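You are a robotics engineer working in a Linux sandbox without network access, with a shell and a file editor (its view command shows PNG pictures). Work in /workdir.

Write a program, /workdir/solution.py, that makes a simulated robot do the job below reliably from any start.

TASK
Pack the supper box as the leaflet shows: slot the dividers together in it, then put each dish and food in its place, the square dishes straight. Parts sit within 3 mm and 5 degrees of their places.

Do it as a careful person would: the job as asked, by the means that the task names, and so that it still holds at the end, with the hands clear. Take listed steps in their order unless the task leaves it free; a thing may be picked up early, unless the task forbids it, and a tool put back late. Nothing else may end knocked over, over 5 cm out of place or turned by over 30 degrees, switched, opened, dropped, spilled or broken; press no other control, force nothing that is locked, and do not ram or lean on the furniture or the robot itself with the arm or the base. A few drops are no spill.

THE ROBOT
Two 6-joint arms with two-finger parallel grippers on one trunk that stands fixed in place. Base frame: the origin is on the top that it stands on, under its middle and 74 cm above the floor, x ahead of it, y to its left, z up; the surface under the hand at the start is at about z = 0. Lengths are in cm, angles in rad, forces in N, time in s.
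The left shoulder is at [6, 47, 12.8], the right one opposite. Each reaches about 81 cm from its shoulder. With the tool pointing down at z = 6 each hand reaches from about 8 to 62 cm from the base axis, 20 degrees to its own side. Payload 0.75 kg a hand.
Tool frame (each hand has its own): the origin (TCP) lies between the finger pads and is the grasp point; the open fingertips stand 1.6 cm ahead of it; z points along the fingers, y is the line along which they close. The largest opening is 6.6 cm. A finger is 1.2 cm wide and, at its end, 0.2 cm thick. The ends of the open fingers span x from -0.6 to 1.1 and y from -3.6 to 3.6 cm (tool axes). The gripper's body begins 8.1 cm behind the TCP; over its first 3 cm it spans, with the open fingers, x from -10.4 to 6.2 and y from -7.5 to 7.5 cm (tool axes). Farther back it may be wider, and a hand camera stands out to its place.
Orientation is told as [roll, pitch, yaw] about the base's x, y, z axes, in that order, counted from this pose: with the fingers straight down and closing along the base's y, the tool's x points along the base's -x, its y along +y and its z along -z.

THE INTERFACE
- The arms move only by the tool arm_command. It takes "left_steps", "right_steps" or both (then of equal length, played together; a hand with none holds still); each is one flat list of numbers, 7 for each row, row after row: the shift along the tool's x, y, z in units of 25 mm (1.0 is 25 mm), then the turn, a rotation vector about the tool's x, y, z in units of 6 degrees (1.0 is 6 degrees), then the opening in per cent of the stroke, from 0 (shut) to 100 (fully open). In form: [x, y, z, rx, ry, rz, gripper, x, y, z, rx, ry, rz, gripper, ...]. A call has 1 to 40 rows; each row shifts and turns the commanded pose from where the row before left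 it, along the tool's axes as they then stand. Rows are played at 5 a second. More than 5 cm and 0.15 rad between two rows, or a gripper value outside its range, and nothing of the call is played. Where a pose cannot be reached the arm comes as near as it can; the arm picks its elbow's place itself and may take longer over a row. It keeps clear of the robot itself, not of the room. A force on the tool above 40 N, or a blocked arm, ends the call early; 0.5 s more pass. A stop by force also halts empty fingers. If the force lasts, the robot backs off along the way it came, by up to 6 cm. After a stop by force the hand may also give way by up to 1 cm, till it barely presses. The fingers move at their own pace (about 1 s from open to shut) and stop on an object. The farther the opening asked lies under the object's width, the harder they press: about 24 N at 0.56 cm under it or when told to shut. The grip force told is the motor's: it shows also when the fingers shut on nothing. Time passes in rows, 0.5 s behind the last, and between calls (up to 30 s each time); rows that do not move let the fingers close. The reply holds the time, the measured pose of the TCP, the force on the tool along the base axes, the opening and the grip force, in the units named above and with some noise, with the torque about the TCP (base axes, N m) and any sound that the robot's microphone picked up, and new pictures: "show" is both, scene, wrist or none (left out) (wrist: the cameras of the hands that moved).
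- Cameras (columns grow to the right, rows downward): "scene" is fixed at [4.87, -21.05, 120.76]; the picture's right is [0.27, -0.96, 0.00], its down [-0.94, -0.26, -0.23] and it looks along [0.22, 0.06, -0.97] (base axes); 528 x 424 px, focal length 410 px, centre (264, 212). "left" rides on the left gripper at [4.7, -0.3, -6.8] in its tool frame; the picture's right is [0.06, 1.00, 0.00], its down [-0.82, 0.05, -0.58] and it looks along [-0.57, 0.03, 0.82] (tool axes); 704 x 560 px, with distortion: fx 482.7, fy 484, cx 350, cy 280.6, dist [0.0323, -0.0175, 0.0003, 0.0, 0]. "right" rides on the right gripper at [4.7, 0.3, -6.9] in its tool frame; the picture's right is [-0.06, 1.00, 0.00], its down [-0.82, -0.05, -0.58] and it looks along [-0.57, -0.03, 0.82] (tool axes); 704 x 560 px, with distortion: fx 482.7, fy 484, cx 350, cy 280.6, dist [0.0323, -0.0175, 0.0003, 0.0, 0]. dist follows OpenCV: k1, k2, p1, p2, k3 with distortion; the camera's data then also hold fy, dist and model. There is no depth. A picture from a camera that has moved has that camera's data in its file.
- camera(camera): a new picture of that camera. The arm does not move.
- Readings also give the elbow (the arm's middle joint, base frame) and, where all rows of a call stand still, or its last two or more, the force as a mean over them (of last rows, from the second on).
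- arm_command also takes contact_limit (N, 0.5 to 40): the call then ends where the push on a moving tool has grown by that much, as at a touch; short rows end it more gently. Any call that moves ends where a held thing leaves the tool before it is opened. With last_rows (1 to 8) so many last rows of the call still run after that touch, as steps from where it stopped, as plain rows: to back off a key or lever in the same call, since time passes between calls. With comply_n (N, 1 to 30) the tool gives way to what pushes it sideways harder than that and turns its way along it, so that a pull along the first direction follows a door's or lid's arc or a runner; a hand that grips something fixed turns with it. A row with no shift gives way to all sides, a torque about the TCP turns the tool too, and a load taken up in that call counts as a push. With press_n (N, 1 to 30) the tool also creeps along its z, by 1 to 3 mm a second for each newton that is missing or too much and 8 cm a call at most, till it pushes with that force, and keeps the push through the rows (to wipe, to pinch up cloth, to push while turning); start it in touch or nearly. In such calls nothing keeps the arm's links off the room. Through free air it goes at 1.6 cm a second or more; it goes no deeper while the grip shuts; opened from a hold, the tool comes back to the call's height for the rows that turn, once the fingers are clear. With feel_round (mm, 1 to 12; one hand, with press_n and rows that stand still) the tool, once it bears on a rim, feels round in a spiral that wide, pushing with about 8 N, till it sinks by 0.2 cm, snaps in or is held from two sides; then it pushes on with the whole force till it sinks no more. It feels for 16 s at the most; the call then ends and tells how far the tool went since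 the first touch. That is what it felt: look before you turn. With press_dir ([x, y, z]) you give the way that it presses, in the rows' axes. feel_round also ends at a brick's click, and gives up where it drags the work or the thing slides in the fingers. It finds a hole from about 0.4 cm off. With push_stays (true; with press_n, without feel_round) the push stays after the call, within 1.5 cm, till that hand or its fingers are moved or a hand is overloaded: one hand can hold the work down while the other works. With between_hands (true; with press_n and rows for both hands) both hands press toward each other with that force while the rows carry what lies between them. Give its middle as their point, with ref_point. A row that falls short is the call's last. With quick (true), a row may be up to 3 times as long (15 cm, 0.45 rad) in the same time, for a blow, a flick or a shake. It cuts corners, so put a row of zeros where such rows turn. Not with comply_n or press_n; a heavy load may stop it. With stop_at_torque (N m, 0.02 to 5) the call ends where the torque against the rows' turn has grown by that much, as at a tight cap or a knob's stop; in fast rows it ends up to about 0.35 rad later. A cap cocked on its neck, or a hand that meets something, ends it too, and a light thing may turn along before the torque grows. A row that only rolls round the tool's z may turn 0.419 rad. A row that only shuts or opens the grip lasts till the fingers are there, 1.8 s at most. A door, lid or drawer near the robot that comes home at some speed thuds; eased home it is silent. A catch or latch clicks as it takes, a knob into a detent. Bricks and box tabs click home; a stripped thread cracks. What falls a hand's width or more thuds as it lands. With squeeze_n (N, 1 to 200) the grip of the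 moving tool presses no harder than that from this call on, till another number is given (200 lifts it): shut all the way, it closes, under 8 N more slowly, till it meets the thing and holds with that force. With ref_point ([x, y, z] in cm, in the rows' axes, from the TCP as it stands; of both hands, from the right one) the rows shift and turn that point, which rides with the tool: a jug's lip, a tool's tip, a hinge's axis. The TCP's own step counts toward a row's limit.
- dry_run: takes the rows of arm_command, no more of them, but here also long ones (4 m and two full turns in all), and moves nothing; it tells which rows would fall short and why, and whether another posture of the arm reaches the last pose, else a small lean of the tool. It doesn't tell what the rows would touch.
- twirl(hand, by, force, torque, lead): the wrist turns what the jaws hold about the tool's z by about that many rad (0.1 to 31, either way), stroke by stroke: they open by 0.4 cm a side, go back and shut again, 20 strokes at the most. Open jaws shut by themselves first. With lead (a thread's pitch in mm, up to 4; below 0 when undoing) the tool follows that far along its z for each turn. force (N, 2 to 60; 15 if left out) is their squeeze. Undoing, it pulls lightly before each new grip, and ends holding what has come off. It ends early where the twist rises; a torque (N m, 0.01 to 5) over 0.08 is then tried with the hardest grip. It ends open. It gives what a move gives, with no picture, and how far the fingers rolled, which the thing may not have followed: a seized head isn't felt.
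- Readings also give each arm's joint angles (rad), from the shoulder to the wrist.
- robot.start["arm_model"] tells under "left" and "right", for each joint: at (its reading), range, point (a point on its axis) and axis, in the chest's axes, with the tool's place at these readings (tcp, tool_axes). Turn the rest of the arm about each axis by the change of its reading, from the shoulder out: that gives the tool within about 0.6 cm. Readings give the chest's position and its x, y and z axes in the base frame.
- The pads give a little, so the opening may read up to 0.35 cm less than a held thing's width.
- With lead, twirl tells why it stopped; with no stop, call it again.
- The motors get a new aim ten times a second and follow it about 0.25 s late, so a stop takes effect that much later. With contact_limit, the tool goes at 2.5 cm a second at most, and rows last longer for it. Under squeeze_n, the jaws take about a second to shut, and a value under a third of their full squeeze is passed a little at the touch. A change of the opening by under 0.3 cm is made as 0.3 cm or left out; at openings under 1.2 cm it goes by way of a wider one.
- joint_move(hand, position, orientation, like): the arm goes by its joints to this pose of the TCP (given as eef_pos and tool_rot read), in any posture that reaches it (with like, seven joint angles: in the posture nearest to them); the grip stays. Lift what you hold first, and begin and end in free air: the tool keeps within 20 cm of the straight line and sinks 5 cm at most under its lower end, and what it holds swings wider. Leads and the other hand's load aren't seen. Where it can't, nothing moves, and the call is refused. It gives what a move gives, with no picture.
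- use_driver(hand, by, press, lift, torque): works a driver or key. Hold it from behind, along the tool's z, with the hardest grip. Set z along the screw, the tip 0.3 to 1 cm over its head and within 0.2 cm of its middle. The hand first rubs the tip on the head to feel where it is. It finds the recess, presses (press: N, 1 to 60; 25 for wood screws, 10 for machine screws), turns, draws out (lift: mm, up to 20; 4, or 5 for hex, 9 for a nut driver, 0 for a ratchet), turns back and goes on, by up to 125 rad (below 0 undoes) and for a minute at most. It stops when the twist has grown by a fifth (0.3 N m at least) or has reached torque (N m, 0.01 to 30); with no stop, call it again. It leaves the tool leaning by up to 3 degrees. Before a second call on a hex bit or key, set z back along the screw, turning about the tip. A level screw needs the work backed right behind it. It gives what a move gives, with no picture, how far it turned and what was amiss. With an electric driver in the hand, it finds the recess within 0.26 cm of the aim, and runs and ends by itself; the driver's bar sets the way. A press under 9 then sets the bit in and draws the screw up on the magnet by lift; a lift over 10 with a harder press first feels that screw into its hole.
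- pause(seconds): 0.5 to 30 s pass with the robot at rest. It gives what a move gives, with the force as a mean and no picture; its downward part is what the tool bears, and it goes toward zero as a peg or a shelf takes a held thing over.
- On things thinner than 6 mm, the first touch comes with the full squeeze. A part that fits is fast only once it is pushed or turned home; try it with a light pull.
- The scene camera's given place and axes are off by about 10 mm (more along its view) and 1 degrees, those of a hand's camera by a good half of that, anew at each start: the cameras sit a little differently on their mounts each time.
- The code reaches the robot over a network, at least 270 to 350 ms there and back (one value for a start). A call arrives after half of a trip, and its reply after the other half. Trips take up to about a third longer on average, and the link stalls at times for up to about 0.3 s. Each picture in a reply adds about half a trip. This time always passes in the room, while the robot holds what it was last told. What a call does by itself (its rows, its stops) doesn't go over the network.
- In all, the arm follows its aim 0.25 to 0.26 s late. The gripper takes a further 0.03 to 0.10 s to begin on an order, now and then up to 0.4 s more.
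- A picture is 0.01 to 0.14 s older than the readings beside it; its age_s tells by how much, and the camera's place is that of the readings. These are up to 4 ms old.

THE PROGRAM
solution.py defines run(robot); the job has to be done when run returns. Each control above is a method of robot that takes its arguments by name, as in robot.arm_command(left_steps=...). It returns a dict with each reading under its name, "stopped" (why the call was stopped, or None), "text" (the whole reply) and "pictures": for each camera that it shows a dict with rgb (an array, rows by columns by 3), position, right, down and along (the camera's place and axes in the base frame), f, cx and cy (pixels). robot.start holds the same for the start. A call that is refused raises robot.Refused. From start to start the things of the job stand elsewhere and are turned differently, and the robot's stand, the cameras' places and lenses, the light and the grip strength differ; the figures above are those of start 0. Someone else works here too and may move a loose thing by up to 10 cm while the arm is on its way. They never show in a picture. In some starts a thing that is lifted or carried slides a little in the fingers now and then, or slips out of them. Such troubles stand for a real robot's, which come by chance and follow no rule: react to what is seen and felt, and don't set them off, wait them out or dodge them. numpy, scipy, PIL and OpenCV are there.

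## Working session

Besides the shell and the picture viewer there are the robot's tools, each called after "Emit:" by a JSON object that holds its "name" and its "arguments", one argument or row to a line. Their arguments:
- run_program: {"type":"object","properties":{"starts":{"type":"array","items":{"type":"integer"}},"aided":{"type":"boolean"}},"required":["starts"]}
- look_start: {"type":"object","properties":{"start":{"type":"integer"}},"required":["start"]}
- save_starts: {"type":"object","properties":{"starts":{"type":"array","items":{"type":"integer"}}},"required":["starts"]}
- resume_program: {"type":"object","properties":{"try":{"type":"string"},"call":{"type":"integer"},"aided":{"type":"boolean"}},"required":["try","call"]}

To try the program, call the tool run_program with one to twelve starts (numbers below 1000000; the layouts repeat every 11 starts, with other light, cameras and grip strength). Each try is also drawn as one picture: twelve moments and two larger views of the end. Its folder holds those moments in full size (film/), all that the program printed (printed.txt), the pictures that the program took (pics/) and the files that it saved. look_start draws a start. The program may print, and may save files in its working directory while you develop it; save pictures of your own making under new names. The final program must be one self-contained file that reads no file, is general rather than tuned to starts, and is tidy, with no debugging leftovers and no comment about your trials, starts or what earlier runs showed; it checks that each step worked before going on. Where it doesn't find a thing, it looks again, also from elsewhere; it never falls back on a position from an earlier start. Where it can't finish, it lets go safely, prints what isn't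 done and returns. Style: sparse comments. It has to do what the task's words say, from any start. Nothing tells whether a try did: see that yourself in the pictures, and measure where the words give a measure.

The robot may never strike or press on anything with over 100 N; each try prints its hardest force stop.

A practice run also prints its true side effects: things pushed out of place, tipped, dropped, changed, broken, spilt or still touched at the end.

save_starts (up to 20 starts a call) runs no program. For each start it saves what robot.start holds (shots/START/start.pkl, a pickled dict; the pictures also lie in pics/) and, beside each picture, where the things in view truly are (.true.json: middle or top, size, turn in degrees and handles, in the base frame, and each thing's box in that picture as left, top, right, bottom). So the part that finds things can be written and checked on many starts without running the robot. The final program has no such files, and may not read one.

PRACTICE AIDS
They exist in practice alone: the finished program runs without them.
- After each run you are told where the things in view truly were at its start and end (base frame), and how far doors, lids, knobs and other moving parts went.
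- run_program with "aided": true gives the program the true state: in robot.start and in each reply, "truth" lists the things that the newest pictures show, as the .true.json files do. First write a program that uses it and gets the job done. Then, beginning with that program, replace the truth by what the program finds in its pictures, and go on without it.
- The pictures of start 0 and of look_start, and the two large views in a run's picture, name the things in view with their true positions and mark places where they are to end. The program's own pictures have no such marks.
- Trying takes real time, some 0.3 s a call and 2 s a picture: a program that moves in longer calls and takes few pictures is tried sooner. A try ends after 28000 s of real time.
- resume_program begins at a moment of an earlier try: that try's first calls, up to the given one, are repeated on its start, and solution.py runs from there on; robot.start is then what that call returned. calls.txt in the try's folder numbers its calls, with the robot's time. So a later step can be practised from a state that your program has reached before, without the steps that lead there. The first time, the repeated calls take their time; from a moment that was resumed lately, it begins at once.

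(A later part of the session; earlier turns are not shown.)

View /workdir/w/a.jpg

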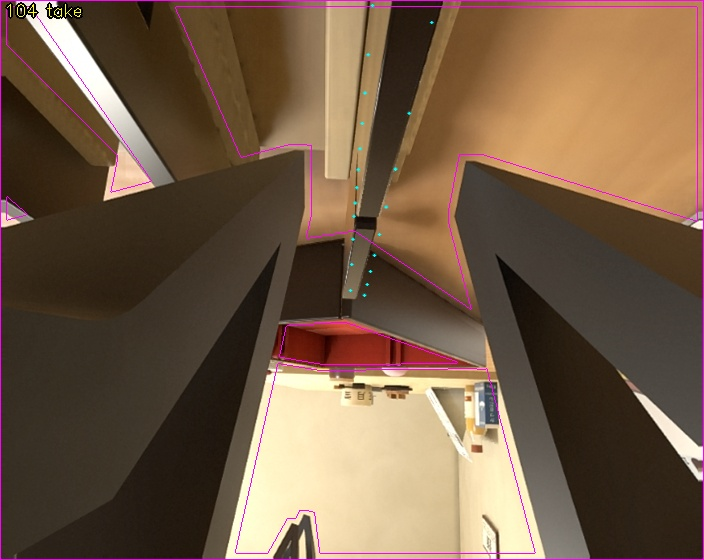

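```bash
cd /workdir; ls; wc -l src/*; cat src/80_packer.py
```

```text
__pycache__
dev
pics
runs
shots
solution.py
src
start0
w
   151 src/10_geometry.py
   262 src/20_arm.py
   207 src/30_view.py
   101 src/40_box.py
   302 src/50_things.py
   191 src/60_motion.py
   298 src/70_job.py
   371 src/80_packer.py
    39 src/90_run.py
  1922 total


class Packer(Finder):
    """Moves the things to their places."""

    def effort(self, arm, tools, widths, thing):
        """The cost of each tool pose (inf where it is barred) and the gap around the hand there."""
        costs, blocks = strain(arm, tools), self.obstacles(thing)
        gaps = np.full(costs.shape, -1.0)
        for width in np.unique(widths):
            chosen = np.isfinite(costs) & (widths == width)
            if chosen.any():
                points, radii = hand_balls(width + 0.4, fine=True)
                points = moved(tools[chosen], points)
                near = [part for part in blocks if distance_to([part], points[:, 0]) < 20]
                joints = arm.solve(tools[chosen])
                leeway = np.minimum(self.leeway(*arm.balls(joints)), reserve(joints) - 0.3)
                free = ((points[..., 2] - radii).min(-1) > 0.05) & (leeway > 0.1)
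                gaps[chosen] = np.where(free, distance_to(near, points, radii), -1)
                costs[chosen] += np.maximum(2 - leeway, 0) ** 2
        costs += 4 * np.maximum(0.8 - gaps, 0) ** 2 + 15 * np.maximum(0.1 - gaps, 0)
        return np.where(gaps > -0.18, costs, np.inf), gaps

    def onward(self, thing):
        """The cost of getting a thing to its place for each arm and way to grip it, and that of a detour."""
        tools = self.box @ thing.drop @ thing.place @ thing.grips
        costs = np.array([self.effort(arm, tools, thing.widths[:, None], thing)[0].min(1) for arm in self.arms])
        aside = np.abs(thing.grips[:, 0, 0, 3]) > 3
        costs[:, aside] = np.inf
        best = (costs + thing.fees).min(1, keepdims=True)
        if np.isinf(best).all():
            raise Trouble(f'the place of the {thing.kind.name} is out of reach')
        # A divider passes from hand to hand only if one of them holds it off its middle.
        passed = np.minimum(best[::-1] + 5, best + 10)
        detours = np.where(aside, passed, passed[::-1] + 5) if thing.divider else best.min() + 2.5
        return dict(zip(self.arms, thing.fees + np.minimum(costs, detours))), np.max(detours)

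    def above(self, arm, tool):
        centres, radii = arm.balls(arm.solve(tool))
        return shift(z=max(TRAVEL_HEIGHT + 0.6 - (centres[:, 2] - radii).min(), 0)) @ tool

    def stuck(self, arm):
        return arm.held and self.slotted(arm.held, arm.load()).any()

    def rise(self, arm):
        """Lifts a hand, unless that would lift the box."""
        tool = self.above(arm, arm.tool())
        if tool[2, 3] > arm.tool()[2, 3] + 0.5 and not self.stuck(arm):
            arm.slide(tool, learn=0)

    def choose(self, thing):
        """The arm, grip, width and opening that promise most."""
        options = []
        for arm, onward in self.onward(thing)[0].items():
            costs = self.effort(arm, thing.pose @ thing.grips, thing.widths[:, None], thing)[0]
            costs += onward[:, None] + self.random.uniform(0, 0.3, costs.shape)
            way, spin = cheapest(costs)
            options.append((costs[way, spin], arm, thing.grips[way, spin], thing.widths[way]))
        cost, arm, grip, width = min(options, key=first)
        note('choose', thing.kind.name, [option[0] for option in options], arm.name, lean(thing.pose @ grip @ UPSIDE_DOWN) / DEG, grip[:3, 3], width)
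        if np.isinf(cost):
            raise Trouble(f'the {thing.kind.name} is out of reach')
        wider = np.linspace(0, 1.6, 17)
        gaps = self.effort(arm, np.array([thing.pose @ grip] * len(wider)), width + wider, thing)[1]
        return arm, grip, width, min(width + 0.4 + wider[gaps > np.minimum(gaps[0], wider / 2) - 0.03].max(), FULL_OPENING)

    def take(self, arm, thing, pose, grip, width, standoff, doubt=0.4):
        """From the standoff, looks at a thing once more, goes in and grips it."""
        kind, view = thing.kind, self.masked(self.snap(arm), thing)
        spread = [0.1 if thing.divider else doubt, doubt, 0.05, 0.01, 0.01, doubt / kind.radius]
        fits = [kind.fit([view], pose @ shift(y=across), spread, (30, 14, 6, 3, 3), self.obstacles(thing), 0, level(pose))
                for across in ((0, 0.4, -0.4) if thing.divider else (0,))]
        seen, share = max(fits, key=lambda fit: fit[1] * kind.colouring([view], fit[0]))
        note('take', kind, view, share, kind.colouring([view], seen), seen, offset(pose, seen))
        if share < 0.4 or kind.colouring([view], seen) < 0.3:
            raise Trouble(f'the {kind.name} was not where it had been')
        if doubt < 0.1 or not kind.period:
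            seen = shift(*(seen - pose)[:3, 3] * (doubt > 0.1)) @ pose
        arm.settle(standoff @ seen @ grip, np.eye(4), corners((1, width, 0)), 0.15)
        arm.nudge(seen @ grip, 3)
        arm.set_jaws(0, thing.squeeze)
        note('gripped', arm.opening, width, offset(seen @ grip, arm.tool()))
        if not 0.75 * width - 0.25 < arm.opening < width + 0.5:
            arm.set_jaws(min(width + 1.5, FULL_OPENING))
            raise Trouble(f'the {kind.name} was not gripped well')
        # The pads centre the thing along their closing line only.
        arm.hold = shift(*offset(arm.tool(), seen @ grip)[:3] * [1, 0, 1]) @ inverse(grip)
        arm.held, arm.width, thing.pose = thing, width, None

    def pick(self, thing):
        thing.sure, boxed = False, self.in_box(thing.pose)
        arm, grip, width, opening = self.choose(thing)
        self.park(self.other(arm))
        arm.jaws = opening
        self.travel(arm, arm.solve(self.above(arm, thing.pose @ grip)))
        pose = self.as_read(self.snap(arm), thing.pose) if boxed else thing.pose
        standoff = shift(z=moved(pose, thing.kind.points)[:, 2].max() + 1 - (pose @ grip)[2, 3])
        arm.slide(standoff @ pose @ grip)
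        self.take(arm, thing, pose, grip, width, standoff, 0.08 if boxed else 0.4)
        if boxed and thing.divider and not self.stuck(arm):
            self.draw_out(arm)
        self.rise(arm)

    def release(self, arm, gap):
        thing = arm.held
        arm.held, thing.pose = None, arm.load()
        thing.tries += self.in_box(thing.pose) and not thing.divider
        arm.set_jaws(min(arm.width + 0.4 + np.clip(gap, 0, 1), FULL_OPENING))

    def gauge(self, arm):
        """Measures with an arm's own camera how a thing sits in its hand; returns the picture."""
        kind, view, tool = arm.held.kind, self.snap(arm), arm.tool()
        squashed = tool @ np.diag([1, min((arm.opening + 0.2) / arm.width, 1), 1, 1]) @ arm.hold
        seen, share = kind.fit([view], squashed, [0.3, 0.1, 0.2, 0.02, 0.1, 0.03], (40, 20, 10, 5, 3, 3), play=0, frame=tool)
        seen = seen @ inverse(squashed) @ arm.load()
        note('gauge', kind, view, share, seen, (inverse(arm.tool()) @ seen - arm.hold)[:3, 3], offset(arm.load(), seen)[3:] / DEG)
        if share > 0.4:
            arm.hold = inverse(tool) @ seen
        return view

    def watch(self, arm):
        """Measures with the other arm's camera how a thing sits in the hand, in which it may have swung."""
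        kind, pose = arm.held.kind, arm.load()
        views = self.inspect(moved(pose, kind.hull), 20 + 0.3 * kind.size[0], [self.other(arm)], [])
        for swing in sorted(range(-120, 121, 6), key=abs) if views else ():
            start = arm.tool() @ turn(Y, swing * DEG) @ arm.hold
            seen, share = kind.fit(views, start, [0.5, 0.5, 0.4, 0.05, 0.05, 0.03], (30, 14, 6, 3, 3), play=0.1)
            if share > (0.6 if swing else 0.4):
                note('watch', kind, views, share, swing, seen, offset(pose, seen)[:3], offset(pose, seen)[3:] / DEG)
                if arm.held.divider and kind.notched(views, seen @ UPSIDE_DOWN) > kind.notched(views, seen) + 10:
                    seen = seen @ UPSIDE_DOWN
                arm.hold = inverse(arm.tool()) @ seen
                if length(offset(pose, seen)[3:]) > 12 * DEG:
                    raise Trouble(f'the {kind.name} has turned in the hand')
                return

    def spot_check(self, arm, roll=0.01):
        """Measures with the other arm's camera where a held divider is over the box; tells whether it was as expected."""
        thing, views, tools, share = arm.held, [], [], 0
        for view in self.flanks(self.other(arm), thing, arm.load()):
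            views, tools = views + [view], tools + [arm.tool()]
            if len(views) > 1:
                tool = tools[len(tools) // 2]
                seen, share, ends = thing.kind.fit_upright(views, tool @ arm.hold, roll, self.obstacles(thing))
                if len(views) > 2 and ends > 1:
                    break
        if share < 0.5:
            raise Trouble(f'the {thing.kind.name} cannot be seen in the hand')
        slip = moved(inverse(tool @ arm.hold) @ seen, thing.ends) - thing.ends
        note('watch', thing.kind, views, share, ends, len(views), seen, slip)
        arm.hold = inverse(tool) @ self.follow_box(views) @ seen
        return ends > 1 and (np.abs(slip) < [0.15, 0.15, 0.4]).all()

    def vantage(self, arm, tool):
        """A pose at or beside a tool pose from which the hand's camera sees the box, past the load, in both directions."""
        steps = grid(*[np.arange(-9, 10, 3)] * 2)
        tools, eye = np.array([shift(*step) @ tool for step in steps]), arm.mount[None, :3, 3]
        fingers, worth, joints = finger_mask(arm, arm.opening, 10), 16, arm.solve(tools)
        for line in BOX_LINES:
            points = moved(inverse(tools) @ self.box, line)
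            hidden = (marked(fingers, project(arm.lens, moved(inverse(arm.mount), points))) | (length(points - eye) > 26)
                      | blocked([(arm.hold, arm.held.kind.size / 2 + 0.2)], eye, points))
            worth = np.minimum(worth, (~hidden).sum(1))
        good = within_limits(joints) & (self.room(arm, joints) > 0) & (np.abs(joints - arm.solve(tool)).max(1) < 0.5)
        best = np.argmax(worth * good - 0.5 * length(steps))
        note('vantage', steps[best], worth[best], worth[24])
        return tools[best]

    def put(self, arm, place, gap):
        thing, kind = arm.held, arm.held.kind
        self.park(self.other(arm))
        over = self.above(arm, place @ inverse(arm.hold))
        self.travel(arm, arm.solve(self.vantage(arm, over) if self.in_box(place) else over))
        aim = self.as_read(self.gauge(arm), place)
        arm.slide(over, shift(z=BOX_HEIGHT + 0.7 - kind.foot(aim)) @ aim @ inverse(arm.hold))
        arm.settle(shift(z=0.4) @ aim, arm.hold, corners(kind.size * [0.7, 0.7, 0]), [0.07, 0.07, 0.2])
        arm.nudge(aim @ inverse(arm.hold), 2)
        note('put', offset(aim, arm.load()))
        self.release(arm, gap - 0.3)
        thing.pose = place
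        self.rise(arm)

    def insert(self, arm, place):
        """Holds a divider level over its slots, lines it up by sight and lets it slip into them between the fingers."""
        thing, hover = arm.held, place @ shift(z=SLOT_DEPTH + 0.65)
        points, slack = np.vstack([thing.ends, [0, 0, 1.8]]), np.array([[0.04, 0.04, 0.25]] * 2 + [[9, 0.12, 9]])
        self.travel(arm, arm.solve(self.above(arm, shift(z=1) @ self.box @ hover @ inverse(arm.hold))))
        arm.relax()
        self.spot_check(arm)
        arm.settle(self.box @ hover, arm.hold, thing.ends, [0.15, 0.2, 0.2])
        arm.relax()
        for _ in range(5):
            arm.trim(self.box @ hover, arm.hold, points, 2 * slack)
            if self.spot_check(arm) & arm.trim(self.box @ hover, arm.hold, points, slack):
                break
        note('ends', 'before', moved(inverse(self.box @ place) @ arm.load(), thing.ends) - [0, 0, SLOT_DEPTH / 2])
        arm.set_jaws(1.3)
        arm.hold = inverse(arm.tool()) @ shift(z=-1) @ arm.load()
        self.work_in(arm)

    def work_in(self, arm):
        """Grips a divider anew and pushes it down if both its ends are in their slots, else takes it out again."""
        thing = arm.held
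        self.spot_check(arm, 0.05)
        pose, tool = arm.load(), arm.tool()
        inside = self.slotted(thing, pose)
        note('ends', 'after', moved(inverse(self.box @ thing.place) @ pose, thing.ends) - [0, 0, SLOT_DEPTH / 2], inside)
        _, across, height = (inverse(pose) @ tool)[:3, 3]
        arm.nudge(shift(*pose[:3, :3] @ [0, -across, min(0.6 * inside.all() - height, 0)]) @ tool, 2)
        arm.set_jaws(0)
        arm.hold = inverse(arm.tool()) @ pose
        if inside.all():
            home = arm.tool()[2, 3] - (pose - thing.place)[2, 3] - 0.3
            arm.press(home if thing.kind is LONG_DIVIDER else SLOT_TOP + 0.4, 22)
            arm.relax()
            self.release(arm, 1)
        elif inside.any():
            self.draw_out(arm)
        self.rise(arm)

    def draw_out(self, arm):
        """Lifts a divider, lower end out of its slot, while the other hand holds the box down."""
        pose, helper = arm.load(), self.other(arm)
        spots = [flat(x, 9.3 * way, 0, BOX_HEIGHT) for x in (-10, -7, -4.6, 0, 4.6, 7, 10) for way in (1, -1)]
        spots = self.box @ (spots + [flat(13.8 * way, y, np.pi / 2, BOX_HEIGHT) for y in (-5, 0, 5) for way in (1, -1)])
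        levers = moved(inverse(level(pose)), spots[:, :3, 3])[:, 1]
        _, tool = self.come_over([helper], spots, (levers / 3) ** 2, None)
        helper.settle(shift(z=0.6) @ tool, np.eye(4), np.zeros((1, 3)), 0.15)
        helper.slide(shift(z=-0.2) @ tool, learn=0)
        helper.press(tool[2, 3] - 1, 22)
        lifted = shift(z=0.6) @ arm.tool()
        away = shift(*level(pose)[:3, 0] * np.sign(pose[2, 0]) * 2.6 * self.stuck(arm)) @ lifted
        arm.slide(lifted, away, self.above(arm, shift(z=2) @ away), pace=0.4, learn=0)
        self.rise(helper)

    def come_over(self, arms, spots, fees, thing):
        """Brings the open fingertips of an arm over one of the spots on an edge; returns the arm and the tool pose there."""
        tools = spots[:, None] @ [pointing(yaw * DEG, tilt * DEG) for yaw in (90, -90) for tilt in range(-45, 46, 5)]
        costs = np.array([self.effort(arm, shift(z=0.5) @ tools, FULL_OPENING, thing)[0] for arm in arms])
        costs += 10 * (1 + tools[..., 2, 2]) + np.reshape(fees, (-1, 1))
        if len(arms) == 1:
            rooms = np.min([self.room(arms[0], arms[0].solve(shift(z=up) @ tools), 0) for up in (0, 5)], 0)
            costs += np.where(rooms > 0, np.maximum(3 - rooms, 0), np.inf)
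        which, *best = cheapest(costs)
        arm, tool = arms[which], tools[tuple(best)]
        note('over', costs.min(), arm.name, lean(tool @ UPSIDE_DOWN) / DEG, inverse(self.box) @ tool)
        if np.isinf(costs.min()):
            raise Trouble('the place to press on is out of reach')
        self.park(self.other(arm))
        arm.jaws = FULL_OPENING
        self.travel(arm, arm.solve(shift(z=2.5) @ self.above(arm, tool)))
        return arm, self.as_read(self.snap(arm), tool)

    def seat(self, thing):
        """Pushes a divider home with both fingertips on its edge, where it stands highest."""
        place = self.box @ thing.place
        slope = thing.pose[2, 0] * np.sign(thing.pose[:3, 0] @ place[:3, 0])
        along = np.clip(slope * thing.ends[1, 0] ** 2, -3.2, 3.2)
        proud = thing.pose[2, 3] - place[2, 3] + slope * along + abs(slope) * FULL_OPENING / 2
        note('seat', along, proud)
        thing.sure, thing.tries = False, thing.tries + 1
        arm, tool = self.come_over(self.arms, place[None] @ shift(along, 0, SLOT_DEPTH / 2), 0, thing)
        arm.settle(shift(z=proud + 0.7) @ tool, np.eye(4), corners((0, FULL_OPENING, 0)), 0.15)
        arm.slide(shift(z=proud - 0.2) @ tool, learn=0)
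        arm.press(tool[2, 3] - 0.8, min(18 + 4 * thing.tries, 30))
        thing.pose = shift(z=np.clip(arm.tool()[2, 3] - tool[2, 3], 0, SLOT_DEPTH - 0.5)) @ self.box @ thing.place
        self.rise(arm)

    def relay(self, arm):
        """A free place on the table from which a thing gets on best, and the gap there; None if there is none."""
        thing = arm.held
        spots = self.random.uniform([8, -45, -np.pi], [58, 45, np.pi], (1500, 3))
        poses = np.array([flat(*spot, thing.kind.size[2] / 2) for spot in spots])
        blocks = self.obstacles(thing) + self.surroundings()
        poses = poses[distance_to(blocks, poses[:, None, :3, 3]) > thing.kind.radius + 2.5]
        poses = poses[np.isfinite(strain(arm, poses @ inverse(arm.hold)))][:150]
        costs, gaps = self.effort(arm, poses @ inverse(arm.hold), arm.width, thing)
        costs += np.min([(strain(other, poses[:, None, None] @ thing.grips).min(2) + onward).min(1)
                         for other, onward in self.onward(thing)[0].items()], 0)
        note('relay', len(poses), costs.min(initial=np.inf))
        return (poses[costs.argmin()], gaps[costs.argmin()]) if np.isfinite(costs).any() else None

    def meeting(self, giver):
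        """The giver's joints, and a grip and width for the other hand, for a handover in the air."""
        thing, taker = giver.held, self.other(giver)
        mine, radii = hand_balls(giver.opening + 1)
        theirs = moved(giver.hold @ thing.grips, np.array([hand_balls(width + 2)[0] for width in thing.widths])[:, None])
        apart = np.min([(length(theirs - centre) - radii - radius).min(-1) for centre, radius in zip(mine, radii)], 0)
        fees = self.onward(thing)[0][taker][:, None] + np.maximum(3 - apart, 0) + np.where(apart > 1, 0, np.inf)
        ways, spins = np.unravel_index(np.argsort(fees, None)[:40], fees.shape)
        poses = np.array([shift(*self.random.uniform([18, -20, 14], [45, 20, 32])) @ turn(Z, self.random.uniform(0, 2 * np.pi))
                          @ motion(np.r_[0, 0, 0, self.random.normal(0, self.random.choice([0.1, 1]), 3)]) for _ in range(3000)])
        joints = giver.solve(poses @ inverse(giver.hold))
        poses, joints = poses[within_limits(joints)], joints[within_limits(joints)]
        tools = poses[:, None] @ thing.grips[ways, spins]
        reaches = taker.solve(np.array([tools, tools @ shift(z=-8)]))
        costs = np.where(within_limits(reaches).all(0), stiffness(reaches).sum(0), np.inf)
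        costs += fees[ways, spins] + (2 * stiffness(joints) + 1 - poses[:, 2, 2])[:, None]
        for k, j in zip(*np.unravel_index(np.argsort(costs, None)[:300], costs.shape)):
            if (np.isfinite(costs[k, j]) and self.room(taker, reaches[1, k, j], mate=joints[k]) > 1
                    and self.room(giver, joints[k], mate=reaches[1, k, j]) > 1):
                note('meeting', costs[k, j], apart[ways[j], spins[j]], poses[k][:3, 3], lean(poses[k]) / DEG)
                return joints[k], thing.grips[ways[j], spins[j]], thing.widths[ways[j]]
        raise Trouble(f'the {thing.kind.name} cannot be handed over')

    def hand_over(self, giver):
        thing, taker = giver.held, self.other(giver)
        joints, grip, width = self.meeting(giver)
        self.park(taker)
        self.travel(giver, joints)
        self.watch(giver)
        pose, taker.jaws = giver.load(), min(width + 2.2, FULL_OPENING)
        tool = pose @ grip
        self.travel(taker, taker.solve(tool @ shift(z=-8)))
        standoff = shift(*-(1 - moved(inverse(grip), thing.kind.points)[:, 2].min().clip(-3, 0)) * tool[:3, 2])
        taker.slide(standoff @ tool)
        self.take(taker, thing, pose, grip, width, standoff)
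        self.release(giver, 1)
        thing.pose = None
        giver.slide(giver.tool() @ shift(z=-7), learn=0)

    def deliver(self, arm):
        """Takes what an arm holds to its place, or passes it on."""
        thing = arm.held
        places = self.box @ thing.place @ thing.spins
        costs, gaps = self.effort(arm, thing.drop @ places @ inverse(arm.hold), arm.width, thing)
        best = costs.argmin()
        note('deliver', thing.kind.name, arm.name, costs[best], gaps[best])
        if costs[best] < self.onward(thing)[1] + 1 and not (thing.divider and abs(inverse(arm.hold)[0, 3]) > 3):
            return self.insert(arm, thing.place @ thing.spins[best]) if thing.divider else self.put(arm, places[best], gaps[best])
        spot = None if thing.divider else self.relay(arm)
        return self.put(arm, *spot) if spot else self.hand_over(arm)

    def recover(self):
        """Notes a lost load and lifts the hands."""
        for arm in self.arms:
            if arm.held:
                arm.set_jaws(0, arm.held.squeeze)
                if arm.opening < 0.3 * arm.width:
                    thing, pose = arm.held, level(arm.load())
                    arm.held, thing.pose = None, thing.kind.resting(pose, 0)
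            try:
                self.rise(arm)
            except Trouble as trouble:
                print(f'Lifting the hand: {trouble}.')

    def pack(self, thing):
        """Works on a thing until it is seen in its place; tells whether it needed a touch."""
        tries, thing.sure, thing.done = thing.tries, thing.sure and not thing.done, False
        twin = self.things[2]
        for _ in range(30):
            note('step', self, thing)
            try:
                holders = [arm for arm in self.arms if arm.held]
                if holders:
                    (self.work_in if self.stuck(holders[0]) else self.deliver)(holders[0])
                elif not thing.sure:
                    self.locate(thing)
                elif self.in_place(thing):
                    thing.done = True
                    return thing.tries > tries
                elif self.slotted(thing, thing.pose).all():
                    self.seat(thing)
                elif thing is self.things[1] and twin.pose is not None and lean(thing.pose) > lean(twin.pose) + 0.3:
                    thing.pose, twin.pose, thing.sure = twin.pose, thing.pose, False
                else:
                    self.pick(thing)
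            except (Trouble, ValueError) as trouble:
                print(f'Packing the {thing.kind.name}: {trouble}.')
                self.recover()
        raise Trouble(f'the {thing.kind.name} is not in its place')
```

```bash
cd /workdir; cat src/70_job.py
```

```text
# ---------------------------------------------------------------- the job

def grips(width, height, depth, offsets=(0,), attitude=np.eye(4), fee=0.0):
    """Tool poses in a thing's frame that reach depth beyond a point at height, with their widths and costs."""
    return [(attitude @ shift(along, 0, height) @ pointing(0, tilt * DEG) @ shift(z=depth), width,
             fee + ((tilt + 7 * along) / (15 if along else 35)) ** 2)
            for along in offsets for tilt in (0, 15, -15, 30, -30, 40, -40, 50, -50)]


class Thing:
    """Something to be packed: its place in the box, the ways to grip it, and where it was last seen."""

    def __init__(self, kind, x, y, raised, squeeze, ways, yaw=0.0):
        self.kind, self.squeeze = kind, squeeze
        self.place = flat(x, y, yaw, BOX_FLOOR + raised + kind.size[2] / 2)
        self.spins = turn(Z, np.arange(0, 6.28, kind.period or 15 * DEG))
        if kind is RADISH:
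            self.spins = np.vstack([self.spins, self.spins @ UPSIDE_DOWN])
        tools, self.widths, self.fees = map(np.array, zip(*ways))
        self.grips = self.spins @ tools[:, None]
        self.divider = kind in (LONG_DIVIDER, SHORT_DIVIDER)
        # A divider is let go while it still stands proud.
        self.drop = shift(z=2.4 * self.divider)
        self.ends = grid((-kind.size[0] / 2, kind.size[0] / 2), [0], [-kind.size[2] / 2])
        self.pose, self.sure, self.done, self.tries = None, False, False, 0


def supper():
    """The things in the order of the leaflet."""
    def dish_grips(width, rim, depth):
        return grips(width, rim, depth) + grips(width - 0.2, 0, 0.4, attitude=UPSIDE_DOWN, fee=6)

    def slice_grips(kind):
        return grips(kind.size[1], 0.3, 0.25) + grips(kind.size[0], 0.3, 0.25, attitude=turn(Z, np.pi / 2), fee=0.7)

    def round_grips(width, height):
        return grips(width, height, 0.3) + grips(width, -height, 0.3, attitude=UPSIDE_DOWN, fee=6)

    def strip_grips(*offsets):
        """By the faces from either edge or, if it lies flat, by both edges."""
        return grips(0.6, 0.7, 0.7, offsets[:3]) + grips(0.6, 0.7, 0.7, offsets[1:3], UPSIDE_DOWN, 6) + [
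            way for side in (ON_SIDE, inverse(ON_SIDE)) for depth, fee in ((0.15, 3), (-0.1, 5))
            for way in grips(3.6, 0, depth, offsets, side, fee)]

    long, short = strip_grips(0, 6, -6, 11, -11), strip_grips(0, 6, -6)
    column, row, dish_floor = 9.2, 4.65, 0.52
    return [Thing(LONG_DIVIDER, 0, 0, 0, 200, long),
            Thing(SHORT_DIVIDER, -4.6, 0, 0, 200, short, np.pi / 2),
            Thing(SHORT_DIVIDER, 4.6, 0, 0, 200, short, np.pi / 2),
            Thing(GREEN_DISH, column, row, 0, 10, dish_grips(5.6, 0.9, 0.6)),
            Thing(WHITE_DISH, 0, row, 0, 10, dish_grips(5.6, 0.9, 0.6)),
            Thing(BOWL, -column, row, 0, 10, dish_grips(5.3, 1.25, 0.8)),
            Thing(OMELETTE, column, row, dish_floor, 4, slice_grips(OMELETTE)),
            Thing(SALMON, 0, row, dish_floor, 4, slice_grips(SALMON)),
            Thing(RADISH, -column, row, dish_floor, 4, grips(3.5, 0.85, 0.3)),
            Thing(SWEET, column, -row, 0, 4, round_grips(4.8, -0.3)),
            Thing(POT, 0, -row, 0, 8, round_grips(3.75, -0.15)),
            Thing(RICE, -column, -row, 0, 4, round_grips(5.25, -0.1))]


def strain(arm, tools):
    """How hard it is for an arm to come down to each tool pose; inf where it cannot."""
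    joints, slant = arm.solve(np.array([tools, shift(z=TRAVEL_HEIGHT) @ tools])), np.abs(tools[..., 2, 1])
    good = within_limits(joints).all(0) & (np.ptp(joints, axis=0).max(-1) < 1) & (slant < 0.75)
    return np.where(good, stiffness(joints).sum(0) + 20 * slant ** 2, np.inf)


def stiffness(joints):
    """A cost that grows toward the ends of the joints' ranges."""
    return np.exp(np.minimum(np.abs(joints - (JOINT_LOW + JOINT_HIGH) / 2) - (JOINT_HIGH - JOINT_LOW) / 2, 1) / 0.15).sum(-1)


def cheapest(costs):
    return np.unravel_index(np.argmin(costs), np.shape(costs))


class Finder(Cell):
    """Keeps track of the box and the things."""

    def __init__(self, robot):
        super().__init__(robot)
        self.things, self.fixtures = supper(), []

    def obstacles(self, but=None, sure=False):
        things = [thing for thing in self.things if thing is not but and thing.pose is not None and thing.sure >= sure]
        return (carried(self.box, BOX_WALLS) + self.fixtures
                + [part for thing in things for part in carried(thing.pose, thing.kind.blocks)])

    def in_box(self, pose):
        return bool((np.abs((inverse(self.box) @ pose)[:2, 3]) < np.array(BOX_INSIDE) / 2 + 1).all())

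    def miss(self, thing):
        """The shift and turn of a thing from its place."""
        steps = np.array([offset(self.box @ thing.place @ spin, thing.pose) for spin in thing.spins])
        return steps[length(steps[:, 3:]).argmin()]

    def slotted(self, thing, pose):
        """For each end of a divider at a pose, whether it is in its slot or in the mouth of it."""
        along, across, height = moved(inverse(self.box @ thing.place) @ pose, thing.ends).T
        depth = SLOT_DEPTH / 2 - height
        return ((np.abs(np.abs(along) - thing.ends[1, 0]) < 1.5) & (np.abs(across) < np.minimum(0.13 + depth, 0.35))
                & (depth > -0.05) & thing.divider & (lean(pose) < 20 * DEG))

    def in_place(self, thing):
        """What has been put right more often is judged by limits nearer to those of the task."""
        step, slack = self.miss(thing), min(0.14 + 0.035 * thing.tries, 0.29)
        note('miss', thing.kind.name, step[:3], step[3:] / DEG, thing.tries)
        if thing.divider:
            return self.slotted(thing, thing.pose).all() and moved(thing.pose, thing.ends)[:, 2].max() < BOX_FLOOR + slack
        return (length(step[:2]) < slack and abs(step[2]) < 0.4 and length(step[3:5]) < 12 * DEG
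                and abs(step[5]) * bool(thing.kind.period) < 16 * slack * DEG)

    def awkwardness(self, box):
        """How hard the places are to reach; the box looks the same from both ends."""
        return sum(min((strain(arm, box @ thing.place @ thing.grips).min(1) + thing.fees * thing.widths).min()
                       for arm in self.arms) for thing in self.things[3:])

    def take_stock(self):
        """Calibrates, then notes where everything seems to be."""
        for _ in range(4):
            try:
                views = self.calibrate()
                break
            except Trouble as trouble:
                print(f'Calibrating: {trouble}.')
        else:
            raise Trouble('the arms could not be calibrated')
        self.box = min(self.box, self.box @ turn(Z, np.pi), key=self.awkwardness)
        leaflet, share = spot_leaflet(views)
        if share < 0.6:
            views = self.survey(3, views)
            leaflet, share = spot_leaflet(views)
        note('leaflet', leaflet, share)
        stand = carried(leaflet, LEAFLET_STAND)
        if share > 0.4:
            self.furniture = stand + PANTRY_CORNERS
        taken = [(self.box, np.array([14.4, 9.9, BOX_HEIGHT]))] + stand + PANTRY_CORNERS + POLE + STANDS
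        for _, pose in BOARD.spot(views, taken, 2)[:1]:
            self.fixtures += carried(pose, BOARD.blocks)
        for score, pose in FULL_RACK.spot(views, taken, 4)[:1]:
            note('rack', pose, score)
            self.fixtures += carried(pose, [RACK])
            taken += carried(pose, FULL_RACK.blocks)
            for thing, (_, y) in zip(self.things, RACK_SLOTS):
                thing.pose = pose @ shift(y=y)
        found = [(score, thing, pose) for thing in self.things[3:] for score, pose in thing.kind.spot(views, taken, 6)]
        for _, thing, pose in sorted(found, key=first, reverse=True):
            if thing.pose is None and all(other.pose is None or length((other.pose - pose)[:2, 3]) > 3
                                          for other in self.things):
                thing.pose = pose
        for thing in self.things[3:]:
            try:
                self.locate(thing, [pose for score, other, pose in found if other is thing and score > 0.3][:3])
            except Trouble as trouble:
                print(f'Taking stock: {trouble}.')

    def anchor(self, view):
        """Corrects the camera pose of a picture by the box in it."""
        screens = [part for thing in self.things if thing.pose is not None and not thing.divider
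                   for part in carried(thing.pose, thing.kind.blocks)]
        screens += [(arm.load(), arm.held.kind.size / 2) for arm in self.arms if arm.held]
        screens = carried(inverse(self.box), screens)
        divided = all(thing.pose is not None and self.in_box(thing.pose) for thing in self.things[:3])
        seen, share, matches = refine(self.box, [0.4, 0.4, 0.15, 0.005, 0.005, 0.012], (25, 12, 6, 3, 3), [(view, view.camera)],
                                      functools.partial(match_box, blocks=screens, divided=divided))
        step = offset(self.box, seen)
        note('anchor', view, share, matches[0].sought, step[:3], step[3:] / DEG)
        if share < 0.4 or length(step[:2]) > 1 or abs(step[5]) > 3 * DEG:
            self.find_box()
            raise Trouble('the box was not where it had been')
        view.correction = self.box @ inverse(seen)

    def flank(self, arm, kind, pose, slant):
        """Takes a picture of a divider from about this slant to its plane, with its ends clear of the box's rim."""
        ends = moved(pose, grid((-1, 1), [0], (-0.7, 0, 0.7)) * kind.size / 2)
        points = np.vstack([ends, moved(pose, kind.hull)] + [moved(self.box, BOX_RIM)] * self.in_box(pose))
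        joints, cameras, seen = self.viewpoints(arm, points, (18, 36), (25, 90), self.furniture, 6000)
        eyes, rims = cameras[:, None, :3, 3], [(at, half + 0.25) for at, half in carried(self.box, BOX_TOPS)]
        plain = seen[:, :len(ends)] & ~blocked(rims, ends[None], 2 * ends - eyes)
        eyes = moved(inverse(righted(pose)), eyes[:, 0])
        costs = (np.abs(np.arctan2(eyes[:, 1], eyes[:, 2]) - slant) / 0.12 + 8 * (1 - seen.mean(1)) + 4 * (1 - plain.mean(1))
                 + 0.08 * length(eyes) + 0.15 * length(joints - arm.joints))
        return self.visit(arm, joints, np.where(seen.mean(1) > 0.45, costs, np.inf))

    def flanks(self, arm, thing, pose):
        """Pictures of a divider from both sides, masked and, at the box, anchored."""
        side = np.copysign(DEG, (arm.shoulder - pose)[:3, 3] @ righted(pose)[:3, 1])
        self.park(self.other(arm))
        for view in filter(None, (self.flank(arm, thing.kind, pose, side * slant) for slant in (52, 18, -38, -55, 40, 25))):
            if self.in_box(pose):
                self.anchor(view)
            yield self.masked(view, thing)

    def masked(self, view, thing):
        """If the thing is a divider, hides the other dividers and the black of the box in a picture."""
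        if thing.divider:
            for (at, half), top in zip(carried(self.box, BOX_WALLS), carried(self.box, BOX_TOPS)):
                view.cover([(at, half) if (view.camera - at)[:2, 3] @ (at - self.box)[:2, 3] > 0 else top])
            for other in self.things[:3]:
                if other is not thing and other.pose is not None:
                    view.cover(carried(other.pose, other.kind.blocks))
        return view

    def as_read(self, view, pose):
        """Where a pose in the box lies by the readings of the arm that took the picture."""
        if self.in_box(pose):
            self.anchor(view)
        return inverse(view.correction) @ pose

    def move_box(self, box):
        for thing in self.things:
            if thing.pose is not None and self.in_box(thing.pose):
                thing.pose = box @ inverse(self.box) @ thing.pose
        self.box = box

    def follow_box(self, views):
        """Takes the box to be where anchored pictures show it; returns the change."""
        drift = np.mean([offset(self.box, inverse(view.correction) @ self.box) for view in views], 0)
        change = self.box @ flat(*drift[[0, 1, 5]]) @ inverse(self.box)
        self.move_box(change @ self.box)
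        return change

    def find_box(self):
        arms = [arm for arm in self.nearer(self.box[:3, 3]) if not arm.held]
        for spread in (1, 1.5):
            views = self.inspect(moved(self.box, BOX_RIM * [spread, spread, 1]), 32 * spread, arms, [])
            for start in filter(np.any, [self.box, spot_box(views)]) if views else ():
                start = start @ turn(Z, np.pi * (start[:2, 0] @ self.box[:2, 0] < 0))
                box, share, _ = refine(start, [2, 2, 0, 0, 0, 0.1], (45, 25, 12, 6, 3, 3),
                                       [(view, view.camera) for view in views], match_box, 0.1)
                note('find_box', share, offset(self.box, box))
                if share > 0.6:
                    return self.move_box(box)
        raise Trouble('the box was not found again')

    def inspect(self, points, distance, arms, blocks):
        """Two pictures of the points from different sides, or none."""
        for elevation, farther in ((60, 8), (35, 22)):
            for arm in arms:
                self.park(self.other(arm))
                top = self.look(arm, points, (distance, distance + farther), (elevation, 90), blocks)
                side = top and self.look(arm, points, (distance, distance + 20), (35, 75), blocks, top)
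                if side:
                    return [top, side]
        return []

    def examine(self, thing, pose):
        """Looks for a thing at and around a pose; tells whether it is there."""
        kind, blocks, boxed = thing.kind, self.obstacles(thing, sure=not thing.divider), self.in_box(pose)
        arms = self.nearer(pose[:3, 3])
        if thing.divider:
            views = list(itertools.islice(itertools.chain(*[self.flanks(arm, thing, pose) for arm in arms]), 3))
        else:
            views = self.inspect(moved(pose, corners(kind.size + [1.5, 1.5, 0])), 18 + 0.45 * kind.size[0], arms, blocks)
            for view in views if boxed else ():
                self.anchor(view)
        if len(views) < 2:
            return False
        if self.slotted(thing, pose).any():
            starts = righted(pose) @ turn(Y, -np.arcsin(pose[2, 0])), self.box @ thing.place
            rails = carried(starts[1], [block(along, 0, 0, 0.7, 0.9, SLOT_DEPTH / 2) for along in thing.ends[:, 0]])
            fits = [kind.fit_upright(views, start, 0.01, blocks + rails) for start in starts]
            options = [(1.3 * share * kind.colouring(views, found, blocks), found) for found, share, _ in fits]
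        else:
            options = [(0, pose) if thing.divider and lean(pose) > 5 * DEG else kind.confirm(views, pose, blocks)]
        if max(options, key=first)[0] < (0.5 if boxed else 0.75):
            options += kind.spot(views, blocks, 2, length(MAP - pose[:3, 3]) < 14)
        score, found = max(options, key=first)
        note('examine', kind, views, score, found)
        if score < (0.4 if boxed else 0.5):
            return False
        thing.pose, thing.sure = found, length((found - pose)[:3, 3]) < (0.4 if boxed or score < 0.65 else 3)
        self.follow_box(views)
        return True

    def guesses(self, thing, hints):
        """Where a thing may be: where it was last or seemed to be, else nearby, else anywhere on the table."""
        last = thing.pose
        if last is not None:
            yield last
            yield from [pose for pose in hints if length((pose - last)[:2, 3]) > 3]
        for count in (0, 2, 4)[last is None:]:
            views = self.survey(count) if count else self.inspect(last[:3, 3] + grid((-12, 0, 12), (-12, 0, 12), [0]), 36,
                                                                  self.nearer(last[:3, 3]), [])
            blocks = self.obstacles(thing, sure=not thing.divider) + self.surroundings()
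            spots = thing.kind.spot([self.masked(view, thing) for view in views], blocks, 6) if views else []
            yield from [pose for score, pose in spots if score > 0.2][:1 + count]

    def locate(self, thing, hints=()):
        empty = []
        for pose in self.guesses(thing, hints):
            if sum(length((pose - other)[:2, 3]) < 3 for other in empty) < 2:
                if self.examine(thing, pose):
                    return
                empty.append(pose)
        thing.pose = None
        raise Trouble(f'the {thing.kind.name} was not found')
```

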